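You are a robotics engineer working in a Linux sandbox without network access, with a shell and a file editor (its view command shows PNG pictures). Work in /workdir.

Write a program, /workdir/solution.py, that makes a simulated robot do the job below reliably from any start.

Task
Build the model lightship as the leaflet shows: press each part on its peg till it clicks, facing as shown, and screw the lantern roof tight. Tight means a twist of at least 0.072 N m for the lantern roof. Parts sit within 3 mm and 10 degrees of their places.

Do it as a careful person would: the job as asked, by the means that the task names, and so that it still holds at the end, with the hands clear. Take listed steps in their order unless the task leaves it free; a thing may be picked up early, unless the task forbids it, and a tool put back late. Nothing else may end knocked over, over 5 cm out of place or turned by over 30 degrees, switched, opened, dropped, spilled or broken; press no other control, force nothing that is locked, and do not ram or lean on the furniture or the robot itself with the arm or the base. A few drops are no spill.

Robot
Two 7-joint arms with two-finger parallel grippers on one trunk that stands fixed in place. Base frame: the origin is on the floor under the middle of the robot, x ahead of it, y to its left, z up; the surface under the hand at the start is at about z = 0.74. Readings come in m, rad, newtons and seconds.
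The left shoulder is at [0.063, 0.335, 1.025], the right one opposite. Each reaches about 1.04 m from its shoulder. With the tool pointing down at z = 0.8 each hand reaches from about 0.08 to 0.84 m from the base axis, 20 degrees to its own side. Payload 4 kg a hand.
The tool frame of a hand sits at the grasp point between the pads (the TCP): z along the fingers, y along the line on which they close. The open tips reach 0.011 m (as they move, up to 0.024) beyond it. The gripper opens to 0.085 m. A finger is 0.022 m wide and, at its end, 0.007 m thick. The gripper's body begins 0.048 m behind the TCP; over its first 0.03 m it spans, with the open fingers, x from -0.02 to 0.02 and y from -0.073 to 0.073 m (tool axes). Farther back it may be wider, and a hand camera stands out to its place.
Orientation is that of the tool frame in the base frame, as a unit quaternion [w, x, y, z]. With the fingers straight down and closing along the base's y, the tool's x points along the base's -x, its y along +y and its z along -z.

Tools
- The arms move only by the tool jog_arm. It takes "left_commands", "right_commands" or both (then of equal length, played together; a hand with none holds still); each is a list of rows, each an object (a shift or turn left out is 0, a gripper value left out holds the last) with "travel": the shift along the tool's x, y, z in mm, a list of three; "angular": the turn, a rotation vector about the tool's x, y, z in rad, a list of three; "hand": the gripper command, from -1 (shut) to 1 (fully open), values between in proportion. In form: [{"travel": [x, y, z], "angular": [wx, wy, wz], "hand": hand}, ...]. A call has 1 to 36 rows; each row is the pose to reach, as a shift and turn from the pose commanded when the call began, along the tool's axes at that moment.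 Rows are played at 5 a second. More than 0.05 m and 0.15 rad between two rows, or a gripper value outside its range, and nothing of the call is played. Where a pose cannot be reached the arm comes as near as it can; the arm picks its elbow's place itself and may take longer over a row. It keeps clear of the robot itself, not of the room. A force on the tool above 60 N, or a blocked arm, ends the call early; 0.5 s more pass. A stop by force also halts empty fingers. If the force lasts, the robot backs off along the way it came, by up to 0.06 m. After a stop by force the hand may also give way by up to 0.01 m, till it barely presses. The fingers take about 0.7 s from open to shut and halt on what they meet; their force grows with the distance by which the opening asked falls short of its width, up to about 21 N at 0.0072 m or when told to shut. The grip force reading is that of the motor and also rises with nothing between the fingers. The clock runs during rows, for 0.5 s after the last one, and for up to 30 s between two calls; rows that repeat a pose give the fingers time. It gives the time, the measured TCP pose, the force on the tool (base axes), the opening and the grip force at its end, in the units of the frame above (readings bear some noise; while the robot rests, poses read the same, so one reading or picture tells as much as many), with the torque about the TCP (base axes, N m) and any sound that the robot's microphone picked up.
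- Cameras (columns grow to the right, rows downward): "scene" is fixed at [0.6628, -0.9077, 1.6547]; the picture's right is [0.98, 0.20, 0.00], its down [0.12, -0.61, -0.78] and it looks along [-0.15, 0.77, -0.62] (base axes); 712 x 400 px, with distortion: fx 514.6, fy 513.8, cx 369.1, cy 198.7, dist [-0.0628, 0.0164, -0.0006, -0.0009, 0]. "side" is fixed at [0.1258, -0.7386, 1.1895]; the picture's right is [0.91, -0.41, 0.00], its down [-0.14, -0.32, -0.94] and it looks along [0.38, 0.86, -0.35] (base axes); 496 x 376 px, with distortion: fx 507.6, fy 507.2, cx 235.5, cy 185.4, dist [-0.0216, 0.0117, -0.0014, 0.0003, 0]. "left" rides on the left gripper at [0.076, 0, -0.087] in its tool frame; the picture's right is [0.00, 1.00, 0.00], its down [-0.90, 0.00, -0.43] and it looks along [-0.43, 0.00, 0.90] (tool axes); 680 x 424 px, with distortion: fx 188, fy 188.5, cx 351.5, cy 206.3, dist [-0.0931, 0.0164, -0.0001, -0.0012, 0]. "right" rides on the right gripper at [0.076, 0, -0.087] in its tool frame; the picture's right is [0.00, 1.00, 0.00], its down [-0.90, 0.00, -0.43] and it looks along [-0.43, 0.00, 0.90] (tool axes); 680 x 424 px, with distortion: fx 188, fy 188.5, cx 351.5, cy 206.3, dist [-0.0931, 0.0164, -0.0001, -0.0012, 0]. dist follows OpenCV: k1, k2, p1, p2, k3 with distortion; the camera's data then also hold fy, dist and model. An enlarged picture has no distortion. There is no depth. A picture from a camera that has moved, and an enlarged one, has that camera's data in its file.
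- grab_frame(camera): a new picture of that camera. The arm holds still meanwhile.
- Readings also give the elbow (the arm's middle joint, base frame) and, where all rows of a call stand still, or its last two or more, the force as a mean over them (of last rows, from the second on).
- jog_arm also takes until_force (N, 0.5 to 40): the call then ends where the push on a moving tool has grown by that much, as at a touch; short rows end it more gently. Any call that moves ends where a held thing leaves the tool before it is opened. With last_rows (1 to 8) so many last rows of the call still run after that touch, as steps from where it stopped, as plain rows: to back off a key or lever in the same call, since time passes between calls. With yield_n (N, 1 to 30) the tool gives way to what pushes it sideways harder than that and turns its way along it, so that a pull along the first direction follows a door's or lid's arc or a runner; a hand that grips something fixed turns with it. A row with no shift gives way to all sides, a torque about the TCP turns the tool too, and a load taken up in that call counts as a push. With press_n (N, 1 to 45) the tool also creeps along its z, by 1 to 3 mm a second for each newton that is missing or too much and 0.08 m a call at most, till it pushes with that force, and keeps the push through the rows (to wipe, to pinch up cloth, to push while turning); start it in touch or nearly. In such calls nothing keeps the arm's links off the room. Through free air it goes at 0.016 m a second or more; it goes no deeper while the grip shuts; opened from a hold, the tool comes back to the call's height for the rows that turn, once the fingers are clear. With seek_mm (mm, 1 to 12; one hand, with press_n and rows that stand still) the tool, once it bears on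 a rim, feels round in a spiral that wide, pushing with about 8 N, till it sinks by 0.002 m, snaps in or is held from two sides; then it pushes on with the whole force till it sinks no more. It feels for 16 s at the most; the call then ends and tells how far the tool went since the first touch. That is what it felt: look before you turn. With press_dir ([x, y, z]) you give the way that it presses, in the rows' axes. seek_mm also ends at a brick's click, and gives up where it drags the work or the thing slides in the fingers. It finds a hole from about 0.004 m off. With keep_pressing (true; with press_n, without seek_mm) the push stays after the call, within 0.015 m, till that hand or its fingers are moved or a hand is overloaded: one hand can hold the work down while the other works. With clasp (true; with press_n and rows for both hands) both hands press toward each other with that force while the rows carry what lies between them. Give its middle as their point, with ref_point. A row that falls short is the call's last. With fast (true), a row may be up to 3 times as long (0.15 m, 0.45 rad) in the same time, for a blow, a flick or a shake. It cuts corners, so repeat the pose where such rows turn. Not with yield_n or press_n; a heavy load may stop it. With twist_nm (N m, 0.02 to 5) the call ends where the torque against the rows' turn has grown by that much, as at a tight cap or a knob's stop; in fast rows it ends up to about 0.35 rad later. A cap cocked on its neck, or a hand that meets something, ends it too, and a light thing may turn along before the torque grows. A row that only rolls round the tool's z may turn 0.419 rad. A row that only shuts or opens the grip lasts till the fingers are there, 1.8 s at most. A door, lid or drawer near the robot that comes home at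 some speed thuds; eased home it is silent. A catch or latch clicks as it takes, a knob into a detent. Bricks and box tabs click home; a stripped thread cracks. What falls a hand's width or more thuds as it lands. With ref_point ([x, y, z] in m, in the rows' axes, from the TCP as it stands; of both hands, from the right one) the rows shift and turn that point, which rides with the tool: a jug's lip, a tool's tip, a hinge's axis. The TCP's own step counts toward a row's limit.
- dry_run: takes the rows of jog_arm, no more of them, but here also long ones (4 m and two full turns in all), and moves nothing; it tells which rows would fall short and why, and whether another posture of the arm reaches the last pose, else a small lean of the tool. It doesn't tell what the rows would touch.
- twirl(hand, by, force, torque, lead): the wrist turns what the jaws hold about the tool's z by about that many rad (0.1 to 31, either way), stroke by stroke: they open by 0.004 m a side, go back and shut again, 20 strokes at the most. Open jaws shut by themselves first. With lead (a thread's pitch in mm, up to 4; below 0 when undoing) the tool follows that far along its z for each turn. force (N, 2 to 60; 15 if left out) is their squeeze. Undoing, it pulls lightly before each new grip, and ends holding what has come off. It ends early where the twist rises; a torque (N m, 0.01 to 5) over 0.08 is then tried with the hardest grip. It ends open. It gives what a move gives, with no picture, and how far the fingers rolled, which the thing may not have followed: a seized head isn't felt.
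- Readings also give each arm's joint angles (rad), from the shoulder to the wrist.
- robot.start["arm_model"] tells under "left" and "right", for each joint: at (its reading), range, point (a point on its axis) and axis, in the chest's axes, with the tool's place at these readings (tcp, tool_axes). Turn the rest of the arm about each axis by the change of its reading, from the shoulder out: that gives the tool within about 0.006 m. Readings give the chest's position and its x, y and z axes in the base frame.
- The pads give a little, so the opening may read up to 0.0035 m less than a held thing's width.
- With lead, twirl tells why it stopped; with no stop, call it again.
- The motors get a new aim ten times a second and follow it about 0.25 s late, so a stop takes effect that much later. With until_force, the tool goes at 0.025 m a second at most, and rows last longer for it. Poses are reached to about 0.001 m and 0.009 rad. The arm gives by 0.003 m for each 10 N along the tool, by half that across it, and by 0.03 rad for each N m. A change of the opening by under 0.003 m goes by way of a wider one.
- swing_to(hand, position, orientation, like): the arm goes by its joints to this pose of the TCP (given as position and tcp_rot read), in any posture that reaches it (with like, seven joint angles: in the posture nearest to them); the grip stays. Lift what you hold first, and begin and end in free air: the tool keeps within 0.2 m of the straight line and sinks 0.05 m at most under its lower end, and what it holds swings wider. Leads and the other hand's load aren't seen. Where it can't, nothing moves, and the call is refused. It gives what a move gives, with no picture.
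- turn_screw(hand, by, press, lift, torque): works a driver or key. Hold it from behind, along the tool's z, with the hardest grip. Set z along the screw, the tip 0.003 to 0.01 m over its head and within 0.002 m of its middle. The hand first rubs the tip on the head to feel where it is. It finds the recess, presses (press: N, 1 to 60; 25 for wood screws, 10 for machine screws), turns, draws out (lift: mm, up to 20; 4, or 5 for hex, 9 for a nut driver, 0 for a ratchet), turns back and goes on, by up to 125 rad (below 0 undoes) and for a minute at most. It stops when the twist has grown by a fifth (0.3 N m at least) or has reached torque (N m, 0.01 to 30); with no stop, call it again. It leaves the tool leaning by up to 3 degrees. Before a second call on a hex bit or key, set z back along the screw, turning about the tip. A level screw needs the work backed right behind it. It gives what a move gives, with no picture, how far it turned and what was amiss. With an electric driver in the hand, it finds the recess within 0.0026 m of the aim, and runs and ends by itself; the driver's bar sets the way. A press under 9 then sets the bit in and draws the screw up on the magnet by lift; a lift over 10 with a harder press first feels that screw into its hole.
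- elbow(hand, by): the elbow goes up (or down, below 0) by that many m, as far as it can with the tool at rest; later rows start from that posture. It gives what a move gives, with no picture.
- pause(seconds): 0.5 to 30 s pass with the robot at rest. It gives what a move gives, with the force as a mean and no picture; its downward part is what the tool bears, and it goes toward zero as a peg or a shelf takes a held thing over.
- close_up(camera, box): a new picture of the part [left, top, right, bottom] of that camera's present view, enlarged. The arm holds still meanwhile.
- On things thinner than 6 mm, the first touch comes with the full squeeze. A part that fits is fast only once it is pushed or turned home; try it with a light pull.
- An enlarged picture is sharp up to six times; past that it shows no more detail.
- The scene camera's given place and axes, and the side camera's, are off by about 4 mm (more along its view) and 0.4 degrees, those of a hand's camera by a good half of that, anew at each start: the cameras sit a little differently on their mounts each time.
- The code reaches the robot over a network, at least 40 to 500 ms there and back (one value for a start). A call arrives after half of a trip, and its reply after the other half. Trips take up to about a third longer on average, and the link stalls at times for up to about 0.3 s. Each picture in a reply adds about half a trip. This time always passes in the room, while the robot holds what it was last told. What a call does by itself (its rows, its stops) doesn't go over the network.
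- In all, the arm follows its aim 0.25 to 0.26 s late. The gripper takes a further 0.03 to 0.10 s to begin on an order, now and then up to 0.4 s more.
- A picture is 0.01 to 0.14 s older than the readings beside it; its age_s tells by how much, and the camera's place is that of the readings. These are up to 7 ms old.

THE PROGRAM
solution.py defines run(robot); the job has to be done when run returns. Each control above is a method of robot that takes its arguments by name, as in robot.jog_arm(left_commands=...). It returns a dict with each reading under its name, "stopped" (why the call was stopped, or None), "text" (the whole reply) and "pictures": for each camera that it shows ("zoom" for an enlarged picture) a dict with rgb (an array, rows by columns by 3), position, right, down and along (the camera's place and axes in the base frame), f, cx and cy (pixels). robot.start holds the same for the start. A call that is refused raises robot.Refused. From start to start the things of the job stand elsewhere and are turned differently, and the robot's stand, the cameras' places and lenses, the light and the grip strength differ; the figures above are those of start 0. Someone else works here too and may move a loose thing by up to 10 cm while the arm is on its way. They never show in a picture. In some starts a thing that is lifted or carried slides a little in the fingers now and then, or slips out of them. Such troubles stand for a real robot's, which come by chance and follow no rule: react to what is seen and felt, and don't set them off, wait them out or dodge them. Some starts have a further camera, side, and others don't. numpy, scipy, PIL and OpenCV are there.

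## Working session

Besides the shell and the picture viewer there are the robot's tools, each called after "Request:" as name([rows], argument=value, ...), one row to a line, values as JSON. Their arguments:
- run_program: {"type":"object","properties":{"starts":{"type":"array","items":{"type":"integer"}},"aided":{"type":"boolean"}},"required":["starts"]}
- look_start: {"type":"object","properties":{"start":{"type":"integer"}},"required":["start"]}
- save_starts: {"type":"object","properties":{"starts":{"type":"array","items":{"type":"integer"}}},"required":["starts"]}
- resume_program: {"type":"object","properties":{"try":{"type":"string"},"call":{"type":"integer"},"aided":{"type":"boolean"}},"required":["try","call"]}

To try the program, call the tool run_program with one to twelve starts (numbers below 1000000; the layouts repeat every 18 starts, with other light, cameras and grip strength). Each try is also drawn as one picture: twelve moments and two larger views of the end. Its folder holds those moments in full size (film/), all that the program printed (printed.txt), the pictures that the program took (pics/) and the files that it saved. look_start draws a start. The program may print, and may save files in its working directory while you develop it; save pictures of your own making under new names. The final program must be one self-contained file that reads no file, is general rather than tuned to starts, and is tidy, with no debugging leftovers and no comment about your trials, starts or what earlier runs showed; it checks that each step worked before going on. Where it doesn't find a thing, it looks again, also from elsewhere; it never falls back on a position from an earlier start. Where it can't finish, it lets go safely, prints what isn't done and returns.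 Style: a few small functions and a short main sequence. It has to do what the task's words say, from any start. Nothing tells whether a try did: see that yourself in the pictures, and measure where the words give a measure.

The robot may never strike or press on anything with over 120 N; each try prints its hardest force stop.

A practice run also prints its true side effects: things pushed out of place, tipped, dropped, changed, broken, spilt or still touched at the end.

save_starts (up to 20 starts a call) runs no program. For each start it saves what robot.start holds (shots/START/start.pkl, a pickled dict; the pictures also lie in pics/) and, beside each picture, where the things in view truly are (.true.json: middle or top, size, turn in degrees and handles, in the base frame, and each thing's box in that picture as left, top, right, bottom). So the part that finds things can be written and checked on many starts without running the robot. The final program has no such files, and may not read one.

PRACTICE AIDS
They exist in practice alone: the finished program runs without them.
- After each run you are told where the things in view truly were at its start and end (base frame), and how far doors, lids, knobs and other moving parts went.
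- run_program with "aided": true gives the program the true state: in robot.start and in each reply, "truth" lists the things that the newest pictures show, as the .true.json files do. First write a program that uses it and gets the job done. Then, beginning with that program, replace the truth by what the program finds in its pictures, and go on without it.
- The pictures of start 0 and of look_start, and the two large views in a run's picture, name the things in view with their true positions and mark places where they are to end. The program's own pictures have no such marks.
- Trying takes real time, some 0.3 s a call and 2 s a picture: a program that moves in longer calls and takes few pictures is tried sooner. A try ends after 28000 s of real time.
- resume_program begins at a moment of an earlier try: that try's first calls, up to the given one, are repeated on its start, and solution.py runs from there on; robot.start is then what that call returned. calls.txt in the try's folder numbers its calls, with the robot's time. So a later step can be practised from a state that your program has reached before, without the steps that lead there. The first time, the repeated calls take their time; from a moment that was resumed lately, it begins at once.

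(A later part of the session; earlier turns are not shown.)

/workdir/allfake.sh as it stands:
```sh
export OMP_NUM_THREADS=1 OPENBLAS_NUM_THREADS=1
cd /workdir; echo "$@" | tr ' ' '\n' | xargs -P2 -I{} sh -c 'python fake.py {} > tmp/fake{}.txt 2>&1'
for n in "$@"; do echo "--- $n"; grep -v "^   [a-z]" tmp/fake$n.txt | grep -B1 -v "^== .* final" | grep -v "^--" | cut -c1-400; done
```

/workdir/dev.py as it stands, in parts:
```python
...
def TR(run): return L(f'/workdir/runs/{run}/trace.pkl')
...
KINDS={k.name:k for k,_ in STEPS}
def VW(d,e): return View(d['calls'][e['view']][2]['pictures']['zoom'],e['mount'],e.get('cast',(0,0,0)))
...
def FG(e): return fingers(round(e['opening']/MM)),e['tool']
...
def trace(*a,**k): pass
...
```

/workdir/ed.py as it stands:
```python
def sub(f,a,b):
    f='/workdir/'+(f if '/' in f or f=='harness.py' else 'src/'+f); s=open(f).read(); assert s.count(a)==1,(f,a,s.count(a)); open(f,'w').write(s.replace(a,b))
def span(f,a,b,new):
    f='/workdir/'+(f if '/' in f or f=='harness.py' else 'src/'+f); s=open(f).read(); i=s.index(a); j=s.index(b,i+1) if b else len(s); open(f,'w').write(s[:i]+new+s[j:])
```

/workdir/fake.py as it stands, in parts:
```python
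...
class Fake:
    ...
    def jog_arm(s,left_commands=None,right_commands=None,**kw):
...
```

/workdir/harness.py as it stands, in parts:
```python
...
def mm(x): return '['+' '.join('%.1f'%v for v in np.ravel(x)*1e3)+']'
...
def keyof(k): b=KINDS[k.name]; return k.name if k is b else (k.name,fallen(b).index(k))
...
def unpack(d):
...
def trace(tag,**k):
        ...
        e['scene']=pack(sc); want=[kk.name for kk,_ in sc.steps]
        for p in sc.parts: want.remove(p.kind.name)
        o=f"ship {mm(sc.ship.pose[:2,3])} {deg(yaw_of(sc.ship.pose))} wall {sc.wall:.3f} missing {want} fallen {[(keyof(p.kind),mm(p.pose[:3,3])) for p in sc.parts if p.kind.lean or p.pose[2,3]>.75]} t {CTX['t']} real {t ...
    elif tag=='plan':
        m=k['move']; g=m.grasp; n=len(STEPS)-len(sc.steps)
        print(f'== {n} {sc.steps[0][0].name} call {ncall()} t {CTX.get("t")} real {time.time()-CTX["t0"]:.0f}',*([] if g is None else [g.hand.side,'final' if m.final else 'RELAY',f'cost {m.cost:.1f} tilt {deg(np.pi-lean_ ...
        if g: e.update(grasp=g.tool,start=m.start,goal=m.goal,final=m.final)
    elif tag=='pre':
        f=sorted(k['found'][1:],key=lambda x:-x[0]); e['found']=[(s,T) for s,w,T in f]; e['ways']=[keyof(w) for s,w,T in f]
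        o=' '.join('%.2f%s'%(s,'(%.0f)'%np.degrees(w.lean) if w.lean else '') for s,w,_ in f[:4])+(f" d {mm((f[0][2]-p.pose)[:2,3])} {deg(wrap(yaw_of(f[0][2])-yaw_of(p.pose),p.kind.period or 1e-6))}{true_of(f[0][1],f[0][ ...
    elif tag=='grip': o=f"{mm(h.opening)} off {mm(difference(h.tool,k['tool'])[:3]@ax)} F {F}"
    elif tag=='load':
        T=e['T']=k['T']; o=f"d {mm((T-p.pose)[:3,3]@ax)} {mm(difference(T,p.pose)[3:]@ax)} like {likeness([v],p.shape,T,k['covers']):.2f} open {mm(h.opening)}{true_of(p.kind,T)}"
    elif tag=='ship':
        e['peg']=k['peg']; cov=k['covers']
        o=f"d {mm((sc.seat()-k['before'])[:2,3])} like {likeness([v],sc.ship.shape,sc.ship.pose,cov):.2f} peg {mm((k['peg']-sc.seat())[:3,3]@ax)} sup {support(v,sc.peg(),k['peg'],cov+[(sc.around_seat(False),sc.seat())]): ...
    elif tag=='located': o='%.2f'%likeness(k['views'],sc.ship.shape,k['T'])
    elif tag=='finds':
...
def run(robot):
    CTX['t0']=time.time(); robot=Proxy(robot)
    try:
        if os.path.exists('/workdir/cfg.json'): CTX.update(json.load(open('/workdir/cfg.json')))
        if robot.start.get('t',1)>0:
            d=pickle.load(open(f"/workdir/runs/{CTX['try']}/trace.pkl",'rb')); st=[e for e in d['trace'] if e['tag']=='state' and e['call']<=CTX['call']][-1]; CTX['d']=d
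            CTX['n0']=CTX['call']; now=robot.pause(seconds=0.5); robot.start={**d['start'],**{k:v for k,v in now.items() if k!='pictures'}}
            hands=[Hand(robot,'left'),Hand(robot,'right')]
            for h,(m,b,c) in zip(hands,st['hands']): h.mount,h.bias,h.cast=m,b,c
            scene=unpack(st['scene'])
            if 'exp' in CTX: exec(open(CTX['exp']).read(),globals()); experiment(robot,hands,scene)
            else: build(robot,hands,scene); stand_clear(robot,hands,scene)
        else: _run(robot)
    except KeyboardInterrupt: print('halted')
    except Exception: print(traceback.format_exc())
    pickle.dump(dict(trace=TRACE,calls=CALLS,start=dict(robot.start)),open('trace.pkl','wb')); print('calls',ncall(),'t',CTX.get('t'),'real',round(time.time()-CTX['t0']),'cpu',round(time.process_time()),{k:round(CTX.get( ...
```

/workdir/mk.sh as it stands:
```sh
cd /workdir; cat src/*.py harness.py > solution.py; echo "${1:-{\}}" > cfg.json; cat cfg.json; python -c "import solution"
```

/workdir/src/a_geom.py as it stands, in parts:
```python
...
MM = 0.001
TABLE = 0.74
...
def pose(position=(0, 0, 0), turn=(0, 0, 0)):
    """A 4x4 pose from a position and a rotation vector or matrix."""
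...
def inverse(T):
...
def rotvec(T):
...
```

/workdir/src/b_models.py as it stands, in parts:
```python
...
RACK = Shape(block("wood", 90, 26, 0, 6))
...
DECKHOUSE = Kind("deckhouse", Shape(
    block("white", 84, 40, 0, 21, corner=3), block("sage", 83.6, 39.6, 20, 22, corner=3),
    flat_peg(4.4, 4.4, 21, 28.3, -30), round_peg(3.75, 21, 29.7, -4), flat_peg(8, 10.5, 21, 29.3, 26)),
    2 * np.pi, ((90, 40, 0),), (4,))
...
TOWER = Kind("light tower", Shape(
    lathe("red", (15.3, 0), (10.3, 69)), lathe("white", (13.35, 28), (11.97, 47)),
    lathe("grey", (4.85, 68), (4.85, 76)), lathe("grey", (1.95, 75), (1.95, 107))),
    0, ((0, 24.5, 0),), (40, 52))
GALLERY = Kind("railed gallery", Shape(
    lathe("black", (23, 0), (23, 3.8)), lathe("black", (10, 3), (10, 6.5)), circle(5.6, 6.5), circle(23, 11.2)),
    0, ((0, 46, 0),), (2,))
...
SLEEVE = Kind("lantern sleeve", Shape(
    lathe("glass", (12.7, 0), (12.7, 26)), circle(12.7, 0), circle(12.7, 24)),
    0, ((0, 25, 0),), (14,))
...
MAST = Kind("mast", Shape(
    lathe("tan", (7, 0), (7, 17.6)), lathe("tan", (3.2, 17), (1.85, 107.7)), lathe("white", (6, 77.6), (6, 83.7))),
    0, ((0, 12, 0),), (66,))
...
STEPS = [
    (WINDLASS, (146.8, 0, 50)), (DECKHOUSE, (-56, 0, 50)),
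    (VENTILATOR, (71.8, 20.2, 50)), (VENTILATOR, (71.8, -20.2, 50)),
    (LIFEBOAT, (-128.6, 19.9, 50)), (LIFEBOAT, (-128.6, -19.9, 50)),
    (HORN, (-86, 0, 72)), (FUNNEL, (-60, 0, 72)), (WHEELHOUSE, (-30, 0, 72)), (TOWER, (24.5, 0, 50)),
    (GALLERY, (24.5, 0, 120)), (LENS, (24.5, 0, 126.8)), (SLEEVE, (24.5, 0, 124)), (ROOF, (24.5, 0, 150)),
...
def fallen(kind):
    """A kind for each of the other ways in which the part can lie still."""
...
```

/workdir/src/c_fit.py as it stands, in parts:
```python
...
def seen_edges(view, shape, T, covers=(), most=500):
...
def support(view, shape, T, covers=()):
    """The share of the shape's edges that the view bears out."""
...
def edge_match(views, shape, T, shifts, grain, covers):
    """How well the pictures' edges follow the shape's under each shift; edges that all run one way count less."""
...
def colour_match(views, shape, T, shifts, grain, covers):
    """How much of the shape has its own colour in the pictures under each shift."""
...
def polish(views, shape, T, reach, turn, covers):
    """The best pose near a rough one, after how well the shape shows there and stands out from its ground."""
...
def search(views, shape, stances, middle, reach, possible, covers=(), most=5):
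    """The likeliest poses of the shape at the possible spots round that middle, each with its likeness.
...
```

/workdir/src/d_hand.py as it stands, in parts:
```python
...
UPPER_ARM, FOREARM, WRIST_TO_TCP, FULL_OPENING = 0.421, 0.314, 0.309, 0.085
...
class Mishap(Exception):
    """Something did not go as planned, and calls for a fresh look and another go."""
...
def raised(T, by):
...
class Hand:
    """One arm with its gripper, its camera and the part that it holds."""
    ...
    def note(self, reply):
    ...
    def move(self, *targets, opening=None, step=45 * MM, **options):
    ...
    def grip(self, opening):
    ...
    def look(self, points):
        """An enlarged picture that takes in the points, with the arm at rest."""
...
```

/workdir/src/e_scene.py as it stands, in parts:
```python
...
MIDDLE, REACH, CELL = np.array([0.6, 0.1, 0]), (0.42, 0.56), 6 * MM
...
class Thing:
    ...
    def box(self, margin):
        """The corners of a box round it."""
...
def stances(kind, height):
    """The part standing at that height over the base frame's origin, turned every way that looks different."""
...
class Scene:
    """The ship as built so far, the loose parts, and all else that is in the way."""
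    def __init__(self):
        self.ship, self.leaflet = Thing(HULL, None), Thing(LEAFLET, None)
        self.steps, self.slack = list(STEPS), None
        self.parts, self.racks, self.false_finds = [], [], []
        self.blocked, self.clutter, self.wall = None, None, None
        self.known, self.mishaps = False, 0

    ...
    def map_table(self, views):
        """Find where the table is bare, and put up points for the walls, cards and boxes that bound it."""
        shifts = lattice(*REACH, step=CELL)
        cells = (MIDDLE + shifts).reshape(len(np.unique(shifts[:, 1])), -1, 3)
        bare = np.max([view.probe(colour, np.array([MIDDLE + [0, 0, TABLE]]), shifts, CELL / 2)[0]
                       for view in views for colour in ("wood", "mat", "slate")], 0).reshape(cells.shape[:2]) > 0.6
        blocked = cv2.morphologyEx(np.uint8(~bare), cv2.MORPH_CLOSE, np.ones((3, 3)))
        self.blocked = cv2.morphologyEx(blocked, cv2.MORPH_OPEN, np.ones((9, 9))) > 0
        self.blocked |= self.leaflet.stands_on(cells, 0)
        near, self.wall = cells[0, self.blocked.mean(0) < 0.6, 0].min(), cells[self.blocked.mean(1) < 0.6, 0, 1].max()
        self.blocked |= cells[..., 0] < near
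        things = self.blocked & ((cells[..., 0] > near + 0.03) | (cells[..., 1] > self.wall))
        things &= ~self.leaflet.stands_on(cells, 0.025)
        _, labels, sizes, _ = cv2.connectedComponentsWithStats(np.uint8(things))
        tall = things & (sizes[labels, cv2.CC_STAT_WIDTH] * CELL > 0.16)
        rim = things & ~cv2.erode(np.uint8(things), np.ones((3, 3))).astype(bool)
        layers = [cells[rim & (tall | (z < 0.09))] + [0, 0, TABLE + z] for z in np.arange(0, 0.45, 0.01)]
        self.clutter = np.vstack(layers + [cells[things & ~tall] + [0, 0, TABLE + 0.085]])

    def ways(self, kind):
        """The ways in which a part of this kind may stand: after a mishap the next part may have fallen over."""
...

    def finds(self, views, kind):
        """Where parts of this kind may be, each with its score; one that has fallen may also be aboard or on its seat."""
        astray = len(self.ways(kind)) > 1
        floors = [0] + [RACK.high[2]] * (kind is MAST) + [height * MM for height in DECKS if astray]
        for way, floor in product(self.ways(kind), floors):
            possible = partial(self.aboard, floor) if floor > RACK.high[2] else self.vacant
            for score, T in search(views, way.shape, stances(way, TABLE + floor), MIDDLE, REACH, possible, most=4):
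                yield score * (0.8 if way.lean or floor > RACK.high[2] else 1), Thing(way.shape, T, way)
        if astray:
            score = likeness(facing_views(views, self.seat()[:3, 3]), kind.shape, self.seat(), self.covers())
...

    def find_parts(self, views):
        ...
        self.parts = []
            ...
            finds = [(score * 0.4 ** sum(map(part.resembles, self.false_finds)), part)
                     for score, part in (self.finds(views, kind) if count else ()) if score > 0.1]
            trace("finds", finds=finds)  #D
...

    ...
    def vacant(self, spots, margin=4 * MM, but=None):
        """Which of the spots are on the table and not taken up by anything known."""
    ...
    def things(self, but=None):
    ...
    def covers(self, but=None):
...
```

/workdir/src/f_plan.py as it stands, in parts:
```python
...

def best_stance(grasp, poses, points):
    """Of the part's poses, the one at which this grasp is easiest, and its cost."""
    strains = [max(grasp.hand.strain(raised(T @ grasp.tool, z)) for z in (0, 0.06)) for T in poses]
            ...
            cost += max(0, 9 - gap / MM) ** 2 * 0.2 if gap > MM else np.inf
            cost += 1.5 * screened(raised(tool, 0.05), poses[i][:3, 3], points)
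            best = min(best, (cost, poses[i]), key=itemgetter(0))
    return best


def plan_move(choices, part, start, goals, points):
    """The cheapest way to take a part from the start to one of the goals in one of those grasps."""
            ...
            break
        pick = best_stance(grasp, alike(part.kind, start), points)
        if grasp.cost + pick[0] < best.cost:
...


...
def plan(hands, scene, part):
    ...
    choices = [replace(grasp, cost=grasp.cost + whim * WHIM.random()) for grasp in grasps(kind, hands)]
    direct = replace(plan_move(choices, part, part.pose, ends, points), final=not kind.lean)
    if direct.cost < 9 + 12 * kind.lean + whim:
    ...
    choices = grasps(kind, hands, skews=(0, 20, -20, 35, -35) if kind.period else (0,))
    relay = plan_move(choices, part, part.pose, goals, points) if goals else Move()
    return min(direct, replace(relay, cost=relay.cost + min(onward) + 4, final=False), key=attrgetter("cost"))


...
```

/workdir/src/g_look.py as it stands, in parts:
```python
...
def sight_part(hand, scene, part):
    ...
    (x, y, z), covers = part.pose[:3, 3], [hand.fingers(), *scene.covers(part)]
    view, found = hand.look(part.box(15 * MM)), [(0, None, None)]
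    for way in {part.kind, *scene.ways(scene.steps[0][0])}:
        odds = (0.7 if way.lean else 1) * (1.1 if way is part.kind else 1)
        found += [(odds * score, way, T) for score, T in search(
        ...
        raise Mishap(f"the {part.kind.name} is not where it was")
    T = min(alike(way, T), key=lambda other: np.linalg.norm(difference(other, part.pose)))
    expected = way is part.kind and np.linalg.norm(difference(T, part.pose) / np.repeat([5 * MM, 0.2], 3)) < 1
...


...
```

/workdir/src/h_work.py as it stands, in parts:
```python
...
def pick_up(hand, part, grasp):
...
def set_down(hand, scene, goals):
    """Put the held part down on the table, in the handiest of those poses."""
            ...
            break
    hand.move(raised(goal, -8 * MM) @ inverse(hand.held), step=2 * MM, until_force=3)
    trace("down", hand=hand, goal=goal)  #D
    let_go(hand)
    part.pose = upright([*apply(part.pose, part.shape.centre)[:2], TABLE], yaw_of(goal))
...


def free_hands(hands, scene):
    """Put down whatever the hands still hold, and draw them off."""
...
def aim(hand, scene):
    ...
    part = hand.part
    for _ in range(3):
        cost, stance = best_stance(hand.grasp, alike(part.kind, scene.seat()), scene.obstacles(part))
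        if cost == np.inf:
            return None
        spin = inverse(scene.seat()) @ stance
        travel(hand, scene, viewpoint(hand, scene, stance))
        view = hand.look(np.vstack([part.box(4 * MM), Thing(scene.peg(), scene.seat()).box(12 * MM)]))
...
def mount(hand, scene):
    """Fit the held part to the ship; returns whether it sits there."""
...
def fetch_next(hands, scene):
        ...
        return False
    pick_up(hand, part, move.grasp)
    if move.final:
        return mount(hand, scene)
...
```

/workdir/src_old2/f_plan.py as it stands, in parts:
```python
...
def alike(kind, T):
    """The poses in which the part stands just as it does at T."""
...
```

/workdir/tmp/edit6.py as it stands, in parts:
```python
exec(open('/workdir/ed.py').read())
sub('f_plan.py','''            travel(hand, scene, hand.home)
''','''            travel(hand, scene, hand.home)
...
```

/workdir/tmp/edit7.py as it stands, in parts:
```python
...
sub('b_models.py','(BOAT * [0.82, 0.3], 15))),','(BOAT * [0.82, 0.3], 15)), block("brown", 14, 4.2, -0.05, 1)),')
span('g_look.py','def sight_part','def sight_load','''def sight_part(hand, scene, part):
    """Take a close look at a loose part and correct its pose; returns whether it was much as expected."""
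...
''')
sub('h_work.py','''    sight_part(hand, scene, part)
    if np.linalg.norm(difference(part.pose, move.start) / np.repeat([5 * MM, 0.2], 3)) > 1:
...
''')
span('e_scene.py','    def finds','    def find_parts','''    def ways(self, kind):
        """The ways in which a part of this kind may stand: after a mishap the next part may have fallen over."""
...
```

View /workdir/v/t.png

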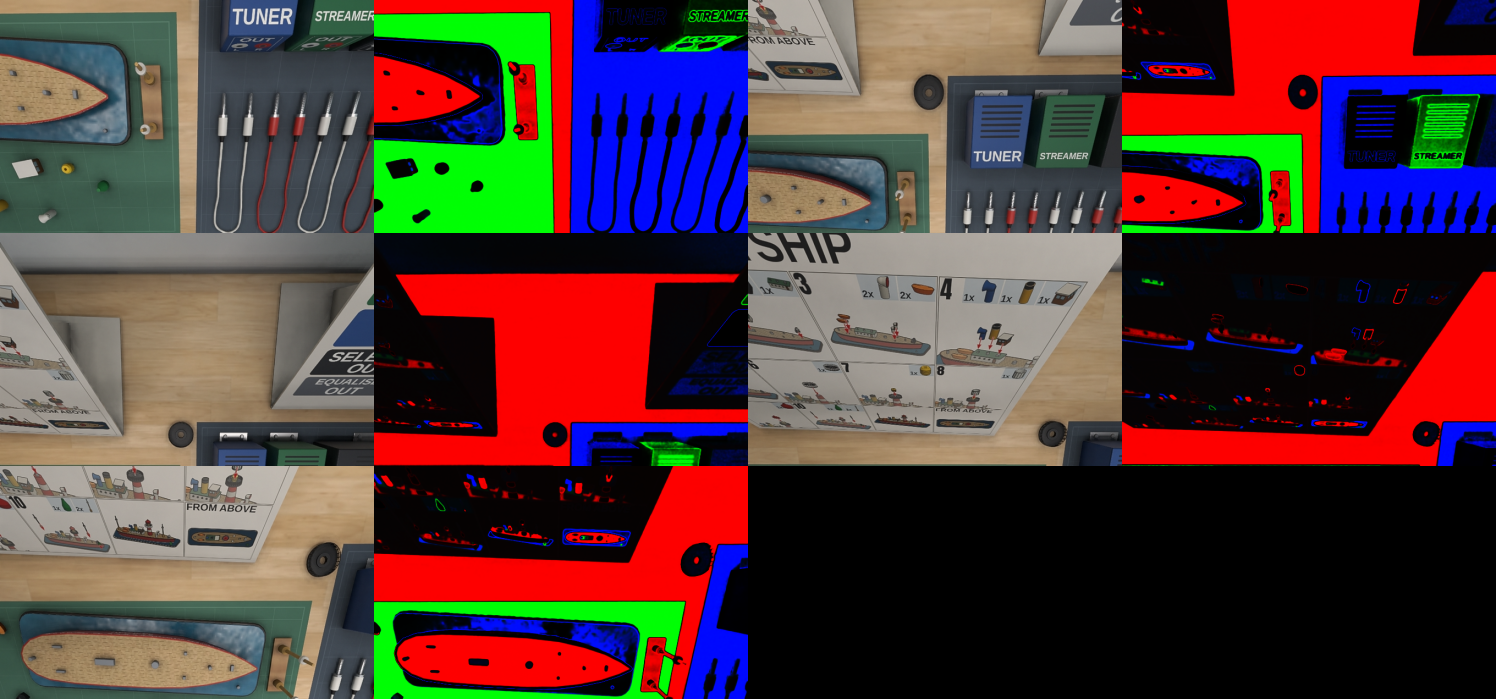

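```bash
cd /workdir && export OMP_NUM_THREADS=1 OPENBLAS_NUM_THREADS=1; cat > tmp/ed1.py <<'EOF'
from ed import *
span('e_scene.py','''        _, labels, sizes, _ =''','''        rim = things''','''        _, labels, boxes, _ = cv2.connectedComponentsWithStats(np.uint8(things))
        long = boxes[:, cv2.CC_STAT_WIDTH] * CELL > 0.16
        tall = things & long[labels]
        for column, row, length, width, _ in boxes[~long]:  # the shaded far side of a box can pass for the mat
            things[row:row + width, column:column + length + 3] = True
''')
sub('e_scene.py','self.parts, self.racks, self.false_finds = [], [], []','self.parts, self.racks, self.false_finds, self.flops = [], [], [], []')
sub('e_scene.py','''    def finds(self, views, kind):''','''    def odds(self, way):
        """How likely a part is to stand that way; less so for each move that has failed with it."""
        return (0.8 if way.lean else 1) * 0.85 ** sum(move.part.kind is way for move in self.flops)

    def finds(self, views, kind):''')
sub('e_scene.py','score * (0.8 if way.lean or floor > RACK.high[2] else 1), Thing','score * self.odds(way) * (0.8 if floor > RACK.high[2] else 1), Thing')
sub('e_scene.py','if score > 0.1]','if score > 0.1 * 0.85 ** self.mishaps]')
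sub('g_look.py','odds = (0.7 if way.lean else 1) * (1.1 if way is part.kind else 1)','odds = scene.odds(way) * (1.1 if way is part.kind else 1)')
sub('f_plan.py','''def best_stance(grasp, poses, points):
''','''def repeats(tool, flops):
    """How much a pick-up with the tool in this pose is like those of the failed moves."""
    changes = [inverse(tool) @ move.start @ move.grasp.tool for move in flops]
    return sum(abs(np.diag(T).prod()) ** 3 for T in changes if np.linalg.norm(T[:3, 3]) < 0.02)


def best_stance(grasp, poses, points, flops=()):
''')
sub('f_plan.py','''poses[i][:3, 3], points)
''','''poses[i][:3, 3], points) + 5 * repeats(tool, flops)
''')
sub('f_plan.py','def plan_move(choices, part, start, goals, points):','def plan_move(choices, part, start, goals, points, flops=()):')
sub('f_plan.py','alike(part.kind, start), points)','alike(part.kind, start), points, flops)')
sub('f_plan.py','plan_move(choices, part, part.pose, ends, points)','plan_move(choices, part, part.pose, ends, points, scene.flops)')
sub('f_plan.py','plan_move(choices, part, part.pose, goals, points)','plan_move(choices, part, part.pose, goals, points, scene.flops)')
span('h_work.py','''    pick_up(hand, part, move.grasp)
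    if move.final''',None,'''    scene.flops.append(move)  # until it has ended well
    pick_up(hand, part, move.grasp)
    mounted = mount(hand, scene) if move.final else set_down(hand, scene, [move.goal])
    scene.flops.pop()
    return bool(mounted)
''')
sub('h_work.py','''    hand.move(raised(goal, -8 * MM) @ inverse(hand.held), step=2 * MM, until_force=3)
    trace("down", hand=hand, goal=goal)  #D
''','''    for _ in range(3):
        hand.move(raised(goal, -8 * MM) @ inverse(hand.held), step=2 * MM, until_force=3)
        trace("down", hand=hand, goal=goal)  #D
        if part.pose[2, 3] < goal[2, 3] + 4 * MM:
            break
''')
EOF
PYTHONPATH=. python tmp/ed1.py; cat > tmp/w3.py <<'EOF'
exec(open('dev.py').read())
out=[]
for r in sys.argv[2:]:
    d=TR(r)
    for i,e in enumerate(d['trace']):
        if e['tag']!='pre': continue
        st=[s for s in d['trace'][:i] if s['tag']=='state'][-1]['scene']; name=e['kind'] if isinstance(e['kind'],str) else e['kind'][0]; kind=KINDS[name]
        if kind in(DECKHOUSE,MAST,TOWER): continue
        st=dict(st,parts=[(n,T) for n,T in st['parts'] if isinstance(n,str) and np.linalg.norm((T-e['pose'])[:2,3])>.012]); sc=unpack(st)
        v=VW(d,e); cov=[FG(e),*sc.covers()]; x,y,z=e['pose'][:3,3]; rows=[]
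        for k,w in enumerate([kind,*fallen(kind)]):
            for s,T in search([v],w.shape,stances(w,z),np.array([x,y,0]),(0,0),lambda sp:np.linalg.norm(sp[:,:2]-[x,y],axis=1)<.02,cov,1):
                Z=np.zeros((1,3)); rows.append(dict(k=k,s=s,T=T,c=colour_match([v],w.shape,T,Z,.6*MM,cov)[0],e=edge_match([v],w.shape,T,Z,.6*MM,cov)[0],n=len(seen_edges(v,w.shape,T,cov,5000)),sup=support(v,w.shape,T,cov)))
        out.append((r,i,name,rows)); print(r,i,e['kind'],' | '.join('%d: %.2f c%.2f e%.2f n%d u%.2f'%(q['k'],q['s'],q['c'],q['e'],q['n'],q['sup']) for q in rows),flush=True)
        pickle.dump(out,open(f'tmp/ways{sys.argv[1]}.pkl','wb'))
EOF
(python tmp/w3.py A 025_start63 023_start41 025_start65 024_start54 > tmp/a.txt 2>&1 &  python tmp/w3.py B 025_start62 024_start58 021_start42 > tmp/b.txt 2>&1; wait); cat tmp/a.txt tmp/b.txt | sort -k3,3 -s| cut -c5-230
```

```text
start41 17 ('buoy', 0) 0: 0.40 c0.96 e0.36 n83 u0.18 | 1: 0.69 c0.95 e0.65 n115 u0.57
start41 23 ('buoy', 0) 0: 0.28 c0.70 e0.37 n99 u0.15 | 1: 0.71 c0.88 e0.73 n95 u0.64
start41 26 ('buoy', 0) 0: 0.20 c0.84 e0.17 n89 u0.13 | 1: 0.63 c0.97 e0.58 n96 u0.62
start41 32 ('buoy', 0) 0: 0.22 c0.76 e0.26 n97 u0.12 | 1: 0.67 c0.93 e0.66 n101 u0.52
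start41 51 ('funnel', 0) 1: 0.43 c0.60 e0.66 n262 u0.48 | 2: 0.15 c0.37 e0.34 n226 u0.19
start41 57 ('funnel', 0) 0: 0.08 c0.39 e0.13 n269 u0.09 | 1: 0.55 c0.60 e0.85 n271 u0.51 | 2: 0.15 c0.41 e0.30 n237 u0.20
start41 36 ('ventilator', 1) 0: 0.32 c0.77 e0.35 n133 u0.19 | 1: 0.42 c0.91 e0.43 n127 u0.31 | 2: 0.68 c0.94 e0.72 n132 u0.66 | 3: 0.36 c0.88 e0.36 n130 u0.26 | 4: 0.44 c0.88 e0.47 n131 u0.42 | 5: 0.34 c0.90 e0.33 n119 u0.34
start65 175 beacon lens 0: 0.69 c0.84 e0.78 n94 u0.56 | 1: 0.58 c0.89 e0.58 n81 u0.22
start54 152 beacon lens 0: 0.62 c0.78 e0.73 n109 u0.70 | 1: 0.45 c0.80 e0.48 n79 u0.23
start62 206 beacon lens 0: 0.69 c0.76 e0.84 n109 u0.56 | 1: 0.48 c0.73 e0.56 n82 u0.25
start58 145 beacon lens 0: 0.69 c0.79 e0.81 n101 u0.53 | 1: 0.47 c0.76 e0.53 n79 u0.22
start42 153 beacon lens 0: 0.66 c0.76 e0.79 n112 u0.52 | 1: 0.45 c0.67 e0.58 n81 u0.24
start65 212 buoy 0: 0.54 c0.92 e0.54 n87 u0.49 | 1: 0.35 c0.76 e0.37 n115 u0.17
start54 189 buoy 0: 0.57 c0.91 e0.58 n87 u0.64 | 1: 0.35 c0.81 e0.35 n115 u0.17
start62 243 buoy 0: 0.56 c0.90 e0.58 n87 u0.58 | 1: 0.35 c0.79 e0.35 n114 u0.17
start58 182 buoy 0: 0.57 c0.93 e0.56 n94 u0.65 | 1: 0.31 c0.85 e0.28 n113 u0.15
start58 189 buoy 0: 0.60 c0.93 e0.59 n91 u0.70 | 1: 0.30 c0.80 e0.30 n113 u0.16
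start42 190 buoy 0: 0.51 c0.91 e0.51 n83 u0.45 | 1: 0.36 c0.84 e0.34 n112 u0.18
start65 85 fog horn 0: 0.47 c0.59 e0.70 n112 u0.70 | 1: 0.14 c0.44 e0.23 n152 u0.21 | 2: 0.16 c0.47 e0.25 n133 u0.15 | 3: 0.18 c0.61 e0.21 n127 u0.16 | 4: 0.16 c0.48 e0.24 n145 u0.15 | 5: 0.13 c0.42 e0.20 n131 u0.14 | 6: 0.15 
start54 87 fog horn 0: 0.63 c0.71 e0.80 n112 u0.65 | 1: 0.23 c0.60 e0.29 n150 u0.14 | 2: 0.19 c0.57 e0.25 n137 u0.13 | 3: 0.20 c0.56 e0.27 n111 u0.13 | 4: 0.14 c0.51 e0.19 n140 u0.15 | 5: 0.12 c0.39 e0.21 n135 u0.12 | 6: 0.19 
start62 85 fog horn 0: 0.66 c0.85 e0.70 n112 u0.55 | 1: 0.23 c0.69 e0.24 n150 u0.17 | 2: 0.20 c0.67 e0.20 n136 u0.11 | 3: 0.21 c0.62 e0.25 n108 u0.15 | 4: 0.18 c0.76 e0.14 n145 u0.15 | 5: 0.15 c0.45 e0.24 n134 u0.12 | 6: 0.22 
start58 84 fog horn 0: 0.72 c0.93 e0.69 n113 u0.61 | 1: 0.26 c0.78 e0.24 n150 u0.13 | 2: 0.20 c0.66 e0.21 n136 u0.11 | 3: 0.24 c0.75 e0.22 n113 u0.17 | 4: 0.21 c0.81 e0.17 n146 u0.15 | 5: 0.18 c0.59 e0.22 n141 u0.14 | 6: 0.25 
start42 91 fog horn 0: 0.52 c0.73 e0.62 n102 u0.53 | 1: 0.17 c0.45 e0.28 n137 u0.14 | 2: 0.17 c0.45 e0.29 n142 u0.14 | 3: 0.19 c0.56 e0.24 n114 u0.17 | 4: 0.16 c0.53 e0.21 n152 u0.09 | 5: 0.16 c0.47 e0.24 n142 u0.17 | 6: 0.18 
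start65 97 funnel 0: 0.65 c0.70 e0.87 n290 u0.65 | 1: 0.21 c0.46 e0.39 n224 u0.15 | 2: 0.41 c0.50 e0.76 n228 u0.65
start54 99 funnel 0: 0.65 c0.71 e0.86 n282 u0.56 | 1: 0.20 c0.41 e0.39 n227 u0.15 | 2: 0.39 c0.48 e0.77 n233 u0.56
start62 97 funnel 0: 0.67 c0.72 e0.88 n283 u0.61 | 1: 0.19 c0.44 e0.36 n227 u0.15 | 2: 0.44 c0.53 e0.78 n233 u0.60
start58 96 funnel 0: 0.62 c0.69 e0.86 n292 u0.61 | 1: 0.21 c0.51 e0.33 n227 u0.16 | 2: 0.40 c0.50 e0.75 n232 u0.65
start42 103 funnel 0: 0.68 c0.74 e0.87 n285 u0.58 | 1: 0.19 c0.44 e0.35 n227 u0.16 | 2: 0.41 c0.51 e0.77 n231 u0.58
start65 187 lantern sleeve 0: 0.27 c0.86 e0.48 n350 u0.35 | 1: 0.21 c0.81 e0.27 n311 u0.17
start65 199 lantern roof 0: 0.77 c0.89 e0.77 n120 u0.49 | 1: 0.51 c0.81 e0.54 n136 u0.21 | 2: 0.54 c0.75 e0.63 n130 u0.14
start54 164 lantern sleeve 0: 0.47 c0.93 e0.48 n350 u0.31 | 1: 0.27 c0.81 e0.25 n313 u0.17
start54 176 lantern roof 0: 0.77 c0.92 e0.77 n122 u0.39 | 1: 0.52 c0.89 e0.51 n136 u0.22 | 2: 0.52 c0.80 e0.57 n133 u0.16
start62 218 lantern sleeve 0: 0.42 c0.96 e0.47 n346 u0.37 | 1: 0.33 c0.88 e0.33 n321 u0.18
start62 230 lantern roof 0: 0.80 c0.92 e0.79 n120 u0.41 | 1: 0.58 c0.85 e0.59 n134 u0.15 | 2: 0.55 c0.81 e0.59 n130 u0.18
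start58 157 lantern sleeve 0: 0.46 c0.94 e0.48 n350 u0.41 | 1: 0.28 c0.84 e0.27 n322 u0.15
start58 169 lantern roof 0: 0.75 c0.87 e0.77 n119 u0.47 | 1: 0.56 c0.86 e0.56 n135 u0.18 | 2: 0.57 c0.77 e0.65 n130 u0.19
start42 165 lantern sleeve 0: 0.41 c0.94 e0.51 n353 u0.28 | 1: 0.21 c0.76 e0.27 n287 u0.14
start42 177 lantern roof 0: 0.82 c0.89 e0.84 n115 u0.55 | 1: 0.57 c0.80 e0.61 n135 u0.14 | 2: 0.60 c0.78 e0.68 n132 u0.18
start65 62 lifeboat 0: 0.97 c0.95 e0.93 n91 u0.80 | 1: 0.33 c0.82 e0.31 n143 u0.16 | 2: 0.46 c0.86 e0.46 n176 u0.26 | 3: 0.36 c0.77 e0.38 n168 u0.12
start65 73 lifeboat 0: 0.97 c0.95 e0.94 n91 u0.85 | 1: 0.36 c0.87 e0.33 n143 u0.15 | 2: 0.48 c0.87 e0.47 n182 u0.22 | 3: 0.39 c0.83 e0.38 n163 u0.26
start54 65 lifeboat 0: 0.98 c0.95 e0.94 n91 u0.93 | 1: 0.35 c0.83 e0.33 n140 u0.15 | 2: 0.48 c0.87 e0.47 n183 u0.21 | 3: 0.39 c0.77 e0.41 n168 u0.08
start54 76 lifeboat 0: 0.95 c0.93 e0.94 n91 u0.92 | 1: 0.34 c0.84 e0.31 n140 u0.14 | 2: 0.44 c0.88 e0.42 n183 u0.24 | 3: 0.37 c0.73 e0.42 n169 u0.13
start62 63 lifeboat 0: 0.84 c0.93 e0.81 n91 u0.57 | 1: 0.39 c0.88 e0.35 n144 u0.14 | 2: 0.46 c0.88 e0.44 n182 u0.20 | 3: 0.38 c0.83 e0.37 n164 u0.20
start62 74 lifeboat 0: 0.94 c0.92 e0.94 n91 u0.94 | 1: 0.33 c0.81 e0.32 n140 u0.16 | 2: 0.48 c0.87 e0.48 n175 u0.29 | 3: 0.40 c0.83 e0.40 n163 u0.27
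start58 62 lifeboat 0: 0.97 c0.95 e0.93 n91 u0.84 | 1: 0.33 c0.84 e0.30 n140 u0.13 | 2: 0.47 c0.87 e0.46 n179 u0.26 | 3: 0.35 c0.77 e0.38 n164 u0.23
start58 73 lifeboat 0: 0.90 c0.95 e0.86 n96 u0.77 | 1: 0.32 c0.82 e0.29 n145 u0.17 | 2: 0.41 c0.87 e0.40 n191 u0.20 | 3: 0.34 c0.77 e0.36 n169 u0.26
start42 68 lifeboat 0: 0.96 c0.94 e0.94 n91 u0.95 | 1: 0.33 c0.84 e0.30 n143 u0.14 | 2: 0.50 c0.86 e0.49 n182 u0.19 | 3: 0.39 c0.76 e0.42 n169 u0.14
start42 80 lifeboat 0: 0.88 c0.95 e0.84 n91 u0.57 | 1: 0.33 c0.77 e0.34 n140 u0.15 | 2: 0.49 c0.87 e0.49 n175 u0.25 | 3: 0.37 c0.77 e0.40 n169 u0.23
start41 47 railed gallery 0: 0.52 c0.88 e0.52 n511 u0.50 | 1: 0.58 c0.88 e0.60 n308 u0.52
start65 163 railed gallery 0: 0.50 c0.91 e0.49 n505 u0.43 | 1: 0.58 c0.92 e0.59 n316 u0.43
start54 140 railed gallery 0: 0.50 c0.89 e0.48 n505 u0.41 | 1: 0.63 c0.89 e0.64 n315 u0.46
start62 134 railed gallery 0: 0.50 c0.90 e0.49 n503 u0.43 | 1: 0.53 c0.88 e0.54 n321 u0.47
start62 154 railed gallery 0: 0.48 c0.89 e0.48 n503 u0.41 | 1: 0.53 c0.89 e0.53 n319 u0.43
start62 174 railed gallery 0: 0.47 c0.86 e0.48 n503 u0.44 | 1: 0.50 c0.88 e0.51 n318 u0.48
start62 194 railed gallery 0: 0.46 c0.88 e0.46 n513 u0.35 | 1: 0.54 c0.84 e0.58 n310 u0.33
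start58 133 railed gallery 0: 0.50 c0.89 e0.49 n510 u0.50 | 1: 0.60 c0.88 e0.63 n303 u0.47
start42 141 railed gallery 0: 0.53 c0.92 e0.53 n503 u0.38 | 1: 0.63 c0.92 e0.66 n310 u0.31
start65 40 ventilator 0: 0.55 c0.89 e0.55 n99 u0.74 | 1: 0.26 c0.73 e0.27 n135 u0.11 | 2: 0.18 c0.64 e0.19 n132 u0.13 | 3: 0.17 c0.60 e0.20 n136 u0.15 | 4: 0.17 c0.70 e0.16 n138 u0.12 | 5: 0.27 c0.75 e0.28 n115 u0.14
start65 51 ventilator 0: 0.65 c0.97 e0.61 n102 u0.63 | 1: 0.25 c0.79 e0.22 n134 u0.18 | 2: 0.22 c0.72 e0.22 n131 u0.15 | 3: 0.18 c0.70 e0.17 n131 u0.13 | 4: 0.21 c0.61 e0.27 n116 u0.14 | 5: 0.24 c0.76 e0.23 n115 u0.12
start54 43 ventilator 0: 0.62 c0.97 e0.59 n102 u0.54 | 1: 0.21 c0.72 e0.24 n138 u0.13 | 2: 0.17 c0.72 e0.18 n129 u0.12 | 3: 0.17 c0.67 e0.18 n139 u0.09 | 4: 0.16 c0.51 e0.26 n137 u0.14 | 5: 0.22 c0.79 e0.23 n115 u0.11
start54 54 ventilator 0: 0.47 c0.91 e0.47 n108 u0.53 | 1: 0.27 c0.84 e0.26 n131 u0.18 | 2: 0.19 c0.76 e0.18 n130 u0.15 | 3: 0.16 c0.83 e0.11 n132 u0.18 | 4: 0.15 c0.77 e0.12 n138 u0.13 | 5: 0.19 c0.79 e0.16 n119 u0.14
start62 40 ventilator 0: 0.64 c0.97 e0.60 n102 u0.70 | 1: 0.26 c0.80 e0.24 n135 u0.10 | 2: 0.19 c0.72 e0.18 n129 u0.17 | 3: 0.18 c0.72 e0.16 n131 u0.09 | 4: 0.17 c0.68 e0.16 n136 u0.14 | 5: 0.24 c0.76 e0.23 n115 u0.11
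start62 51 ventilator 0: 0.65 c0.94 e0.62 n98 u0.54 | 1: 0.19 c0.71 e0.21 n136 u0.12 | 2: 0.23 c0.72 e0.25 n138 u0.16 | 3: 0.18 c0.66 e0.20 n132 u0.16 | 4: 0.19 c0.69 e0.20 n130 u0.22 | 5: 0.24 c0.76 e0.26 n115 u0.21
start58 40 ventilator 0: 0.53 c0.91 e0.51 n102 u0.69 | 1: 0.25 c0.75 e0.25 n134 u0.13 | 2: 0.17 c0.68 e0.15 n131 u0.12 | 3: 0.17 c0.60 e0.19 n136 u0.16 | 4: 0.18 c0.65 e0.18 n139 u0.14 | 5: 0.27 c0.79 e0.25 n115 u0.13
start58 51 ventilator 0: 0.51 c0.66 e0.70 n112 u0.55 | 1: 0.15 c0.56 e0.17 n138 u0.12 | 2: 0.15 c0.52 e0.20 n133 u0.15 | 3: 0.14 c0.45 e0.22 n129 u0.13 | 4: 0.14 c0.47 e0.20 n135 u0.14 | 5: 0.21 c0.52 e0.31 n114 u0.15
start42 46 ventilator 0: 0.49 c0.94 e0.47 n97 u0.55 | 1: 0.17 c0.63 e0.23 n133 u0.20 | 2: 0.12 c0.65 e0.12 n133 u0.11 | 3: 0.13 c0.60 e0.16 n129 u0.19 | 4: 0.15 c0.59 e0.19 n128 u0.10 | 5: 0.18 c0.55 e0.28 n113 u0.11
start42 57 ventilator 0: 0.58 c0.93 e0.57 n97 u0.64 | 1: 0.17 c0.71 e0.16 n133 u0.11 | 2: 0.15 c0.54 e0.20 n121 u0.12 | 3: 0.16 c0.56 e0.21 n109 u0.08 | 4: 0.16 c0.63 e0.18 n123 u0.15 | 5: 0.20 c0.52 e0.32 n115 u0.16
start65 110 wheelhouse 0: 0.76 c0.89 e0.79 n188 u0.47 | 2: 0.12 c0.50 e0.18 n192 u0.18 | 3: 0.11 c0.54 e0.13 n170 u0.18
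start65 132 wheelhouse 0: 0.75 c0.89 e0.78 n232 u0.47 | 2: 0.11 c0.43 e0.19 n209 u0.21 | 3: 0.11 c0.45 e0.16 n187 u0.15
start65 138 wheelhouse 0: 0.75 c0.90 e0.77 n188 u0.50 | 2: 0.13 c0.50 e0.19 n192 u0.18
start54 112 wheelhouse 0: 0.75 c0.90 e0.78 n189 u0.61 | 2: 0.13 c0.45 e0.21 n193 u0.18 | 3: 0.11 c0.51 e0.14 n167 u0.18
start62 110 wheelhouse 0: 0.77 c0.88 e0.81 n188 u0.54 | 2: 0.15 c0.53 e0.21 n193 u0.18 | 3: 0.11 c0.52 e0.13 n170 u0.09
start58 109 wheelhouse 0: 0.74 c0.90 e0.78 n188 u0.53
start42 117 wheelhouse 0: 0.66 c0.96 e0.67 n194 u0.47 | 1: 0.10 c0.51 e0.16 n237 u0.09 | 2: 0.14 c0.52 e0.24 n200 u0.18 | 3: 0.12 c0.89 e0.07 n150 u0.06
start63 18 windlass 0: 0.41 c0.77 e0.47 n191 u0.60 | 1: 0.20 c0.67 e0.22 n153 u0.15 | 2: 0.20 c0.77 e0.19 n119 u0.26
start63 40 windlass 0: 0.18 c0.70 e0.19 n186 u0.19 | 1: 0.39 c0.83 e0.48 n171 u0.57 | 2: 0.27 c0.80 e0.28 n144 u0.15
start63 61 windlass 0: 0.25 c0.80 e0.26 n181 u0.18 | 1: 0.40 c0.84 e0.50 n170 u0.36 | 2: 0.22 c0.85 e0.20 n127 u0.18
start63 82 windlass 0: 0.20 c0.74 e0.20 n188 u0.20 | 1: 0.43 c0.81 e0.52 n153 u0.54 | 2: 0.23 c0.74 e0.25 n122 u0.15
start65 18 windlass 0: 0.46 c0.79 e0.52 n189 u0.63 | 1: 0.19 c0.72 e0.19 n173 u0.14 | 2: 0.26 c0.77 e0.26 n149 u0.13
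start54 18 windlass 0: 0.48 c0.75 e0.57 n189 u0.56 | 1: 0.16 c0.66 e0.17 n156 u0.20 | 2: 0.23 c0.71 e0.24 n155 u0.15
start62 18 windlass 0: 0.41 c0.80 e0.51 n189 u0.62 | 1: 0.20 c0.80 e0.21 n170 u0.15 | 2: 0.20 c0.74 e0.21 n146 u0.15
start58 18 windlass 0: 0.38 c0.79 e0.41 n187 u0.51 | 1: 0.17 c0.70 e0.16 n171 u0.16 | 2: 0.26 c0.72 e0.29 n116 u0.22
start42 18 windlass 0: 0.34 c0.56 e0.53 n178 u0.50 | 1: 0.19 c0.62 e0.22 n166 u0.29 | 2: 0.13 c0.58 e0.13 n159 u0.17
start42 24 windlass 0: 0.41 c0.90 e0.42 n182 u0.51 | 1: 0.22 c0.85 e0.21 n150 u0.22 | 2: 0.31 c0.85 e0.32 n142 u0.20
```

```bash
cd /workdir && export OMP_NUM_THREADS=1 OPENBLAS_NUM_THREADS=1; cat > tmp/ed1.py <<'EOF'
from ed import *
span('g_look.py','''    view, found = hand.look(part.box(15''','''    T = min(alike(way''','''    view, found = hand.look(part.box(15 * MM)), []
    for way in {part.kind, *scene.ways(scene.steps[0][0])}:
        odds = scene.odds(way) * (1.1 if way is part.kind else 1)
        finds = search([view], way.shape, stances(way, z), np.array([x, y, 0]), (0, 0),
                       lambda spots: scene.vacant(spots, but=part) | (z > TABLE + 0.01), covers, 2)
        found += [(odds * score * len(seen_edges(view, way.shape, T, covers, 999)) ** 0.5, way, T)
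                  for score, T in finds if score > 0.19]
    trace("pre", hand=hand, view=view, part=part, found=found)  #D
    if not found:
        scene.false_finds.append(part)
        raise Mishap(f"the {part.kind.name} is not where it was")
    _, way, T = max(found, key=itemgetter(0))
''')
sub('harness.py',"sorted(k['found'][1:],","sorted(k['found'],")
sub('harness.py',"'%.2f%s'%(s,'(%.0f)'%np.degrees(w.lean) if w.lean else '')","'%.1f%s'%(s,'(way %d)'%keyof(w)[1] if w.lean else '')")
sub('harness.py',"        if robot.start.get('t',1)>0:","        if 'lab' in CTX: exec(open('/workdir/tmp/lab.py').read(),globals())\n        if robot.start.get('t',1)>0:")
EOF
PYTHONPATH=. python tmp/ed1.py; cat > tmp/lab.py <<'EOF'
# drop lab: let go of the chosen parts in mid-carry
LAB=dict(done=set(),armed=False,rng=np.random.default_rng(int(abs(time.time()*1e3))%10**6))
_travel,_play,_finds,_find_parts,_persist=travel,Hand.play,Scene.finds,Scene.find_parts,persist
def travel(hand,scene,target,opening=None):
    n=len(STEPS)-len(scene.steps)
    LAB['armed']=bool(hand.part) and n in CTX['lab'] and n not in LAB['done']; LAB['n']=n
    try: _travel(hand,scene,target,opening)
    finally: LAB['armed']=False
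def play(h,poses,opening=None,**o):
    if LAB['armed'] and not o and len(poses)>2 and np.linalg.norm((poses[-1]-h.tool)[:2,3])>.03:
        k=int(LAB['rng'].integers(0,len(poses)-1)); steps=[inverse(h.tool)@T for T in poses[:k+3]]; wide=2*(h.opening+.012)/FULL_OPENING-1
        rows=[{"travel":(T[:3,3]/MM).tolist(),"angular":rotvec(T).tolist(),**({'hand':float(wide)} if i>=k else {})} for i,T in enumerate(steps)]
        LAB['done'].add(LAB['n']); LAB['armed']=False; print('DROP at',mm((poses[k]@h.held)[:3,3]-[0,0,TABLE]))
        h.note(h.robot.jog_arm(**{h.side+'_commands':rows})); h.grip(0)
    return _play(h,poses,opening,**o)
Hand.play=play
def find_parts(s,views): s.old=list(s.parts); _find_parts(s,views)
def finds(s,views,kind):
    old=[p for p in s.old if p.kind is kind]
    if kind is not s.steps[0][0] and len(old)==sum(kind is k for k,_ in s.steps):
        new=[polish(views,kind.shape,p.pose,4*MM,.1*bool(kind.period),()) for p in old]
        if min(sc for sc,_ in new)>.2: return [(sc,Thing(kind.shape,T,kind)) for sc,T in new]
    f=sorted(_finds(s,views,kind),key=lambda x:-x[0])
    if kind is s.steps[0][0] and s.mishaps:
        tr={(t['name'],mm(t['centre']),t['tilt']) for c in CALLS[-45:] for t in c[2].get('truth',[]) or [] if t['name'].endswith(kind.name)}
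        print('   TRUE',tr)
    return f
Scene.find_parts,Scene.finds=find_parts,finds
def persist(robot,hands,scene,task,goes):
    try:
        if _persist(robot,hands,scene,task,goes): return True
    except KeyboardInterrupt:
        if len(STEPS)-len(scene.steps)>=CTX.get('stop',99): raise
    free_hands(hands,scene); kind=scene.steps[0][0]; print('LOST',kind.name); scene.mishaps=0; scene.slack=None; scene.known=True
    del scene.steps[:{TOWER:5,GALLERY:4,SLEEVE:2}.get(kind,1)]
    return True
EOF
bash mk.sh '{"halt":2}' && bash allfake.sh 9 12 && bash mk.sh '{"halt":2,"lab":[0,2,3,4,5,6,7,8,9,10,11,12,13,14,15,16]}'
```

```text
{"halt":2}
--- 9
== 16 mast call 451 t 749.6 real 31 right final cost 0.0 tilt 0.0 w [12.0 26.0] head 15.0 26.0 at [543.6 -240.3]
calls 477 t 798.6 real 32 cpu 32 {'jog_arm': 2, 'close_up': 0, 'pause': 0, 'twirl': 0, 'swing_to': 0, 'elbow': 0} max elbow y 0.35408225268447086
--- 12
== 15 mast call 421 t 684.7 real 40 left final cost 2.1 tilt 0.0 w [12.0 26.0] head -45.0 -14.0 at [506.1 -190.5]
      strain left 1.07 [ 0.51 -0.19  1.  ]
      strain left 1.07 [ 0.51 -0.19  1.  ]
== 16 mast call 444 t 725.0 real 43 right final cost 0.1 tilt 0.0 w [12.0 26.0] head 15.0 31.0 at [442.1 -190.6]
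calls 473 t 783.0 real 45 cpu 45 {'jog_arm': 1, 'close_up': 0, 'pause': 0, 'twirl': 0, 'swing_to': 0, 'elbow': 0} max elbow y 0.4358785368417813
{"halt":2,"lab":[0,2,3,4,5,6,7,8,9,10,11,12,13,14,15,16]}
```

```bash
cd /workdir && bash mk.sh '{"halt":2,"stop":6,"lab":[0,2,3,4,5,6,7,8,9,10,11,12,13,14,15,16]}'
```

```text
{"halt":2,"stop":6,"lab":[0,2,3,4,5,6,7,8,9,10,11,12,13,14,15,16]}
```

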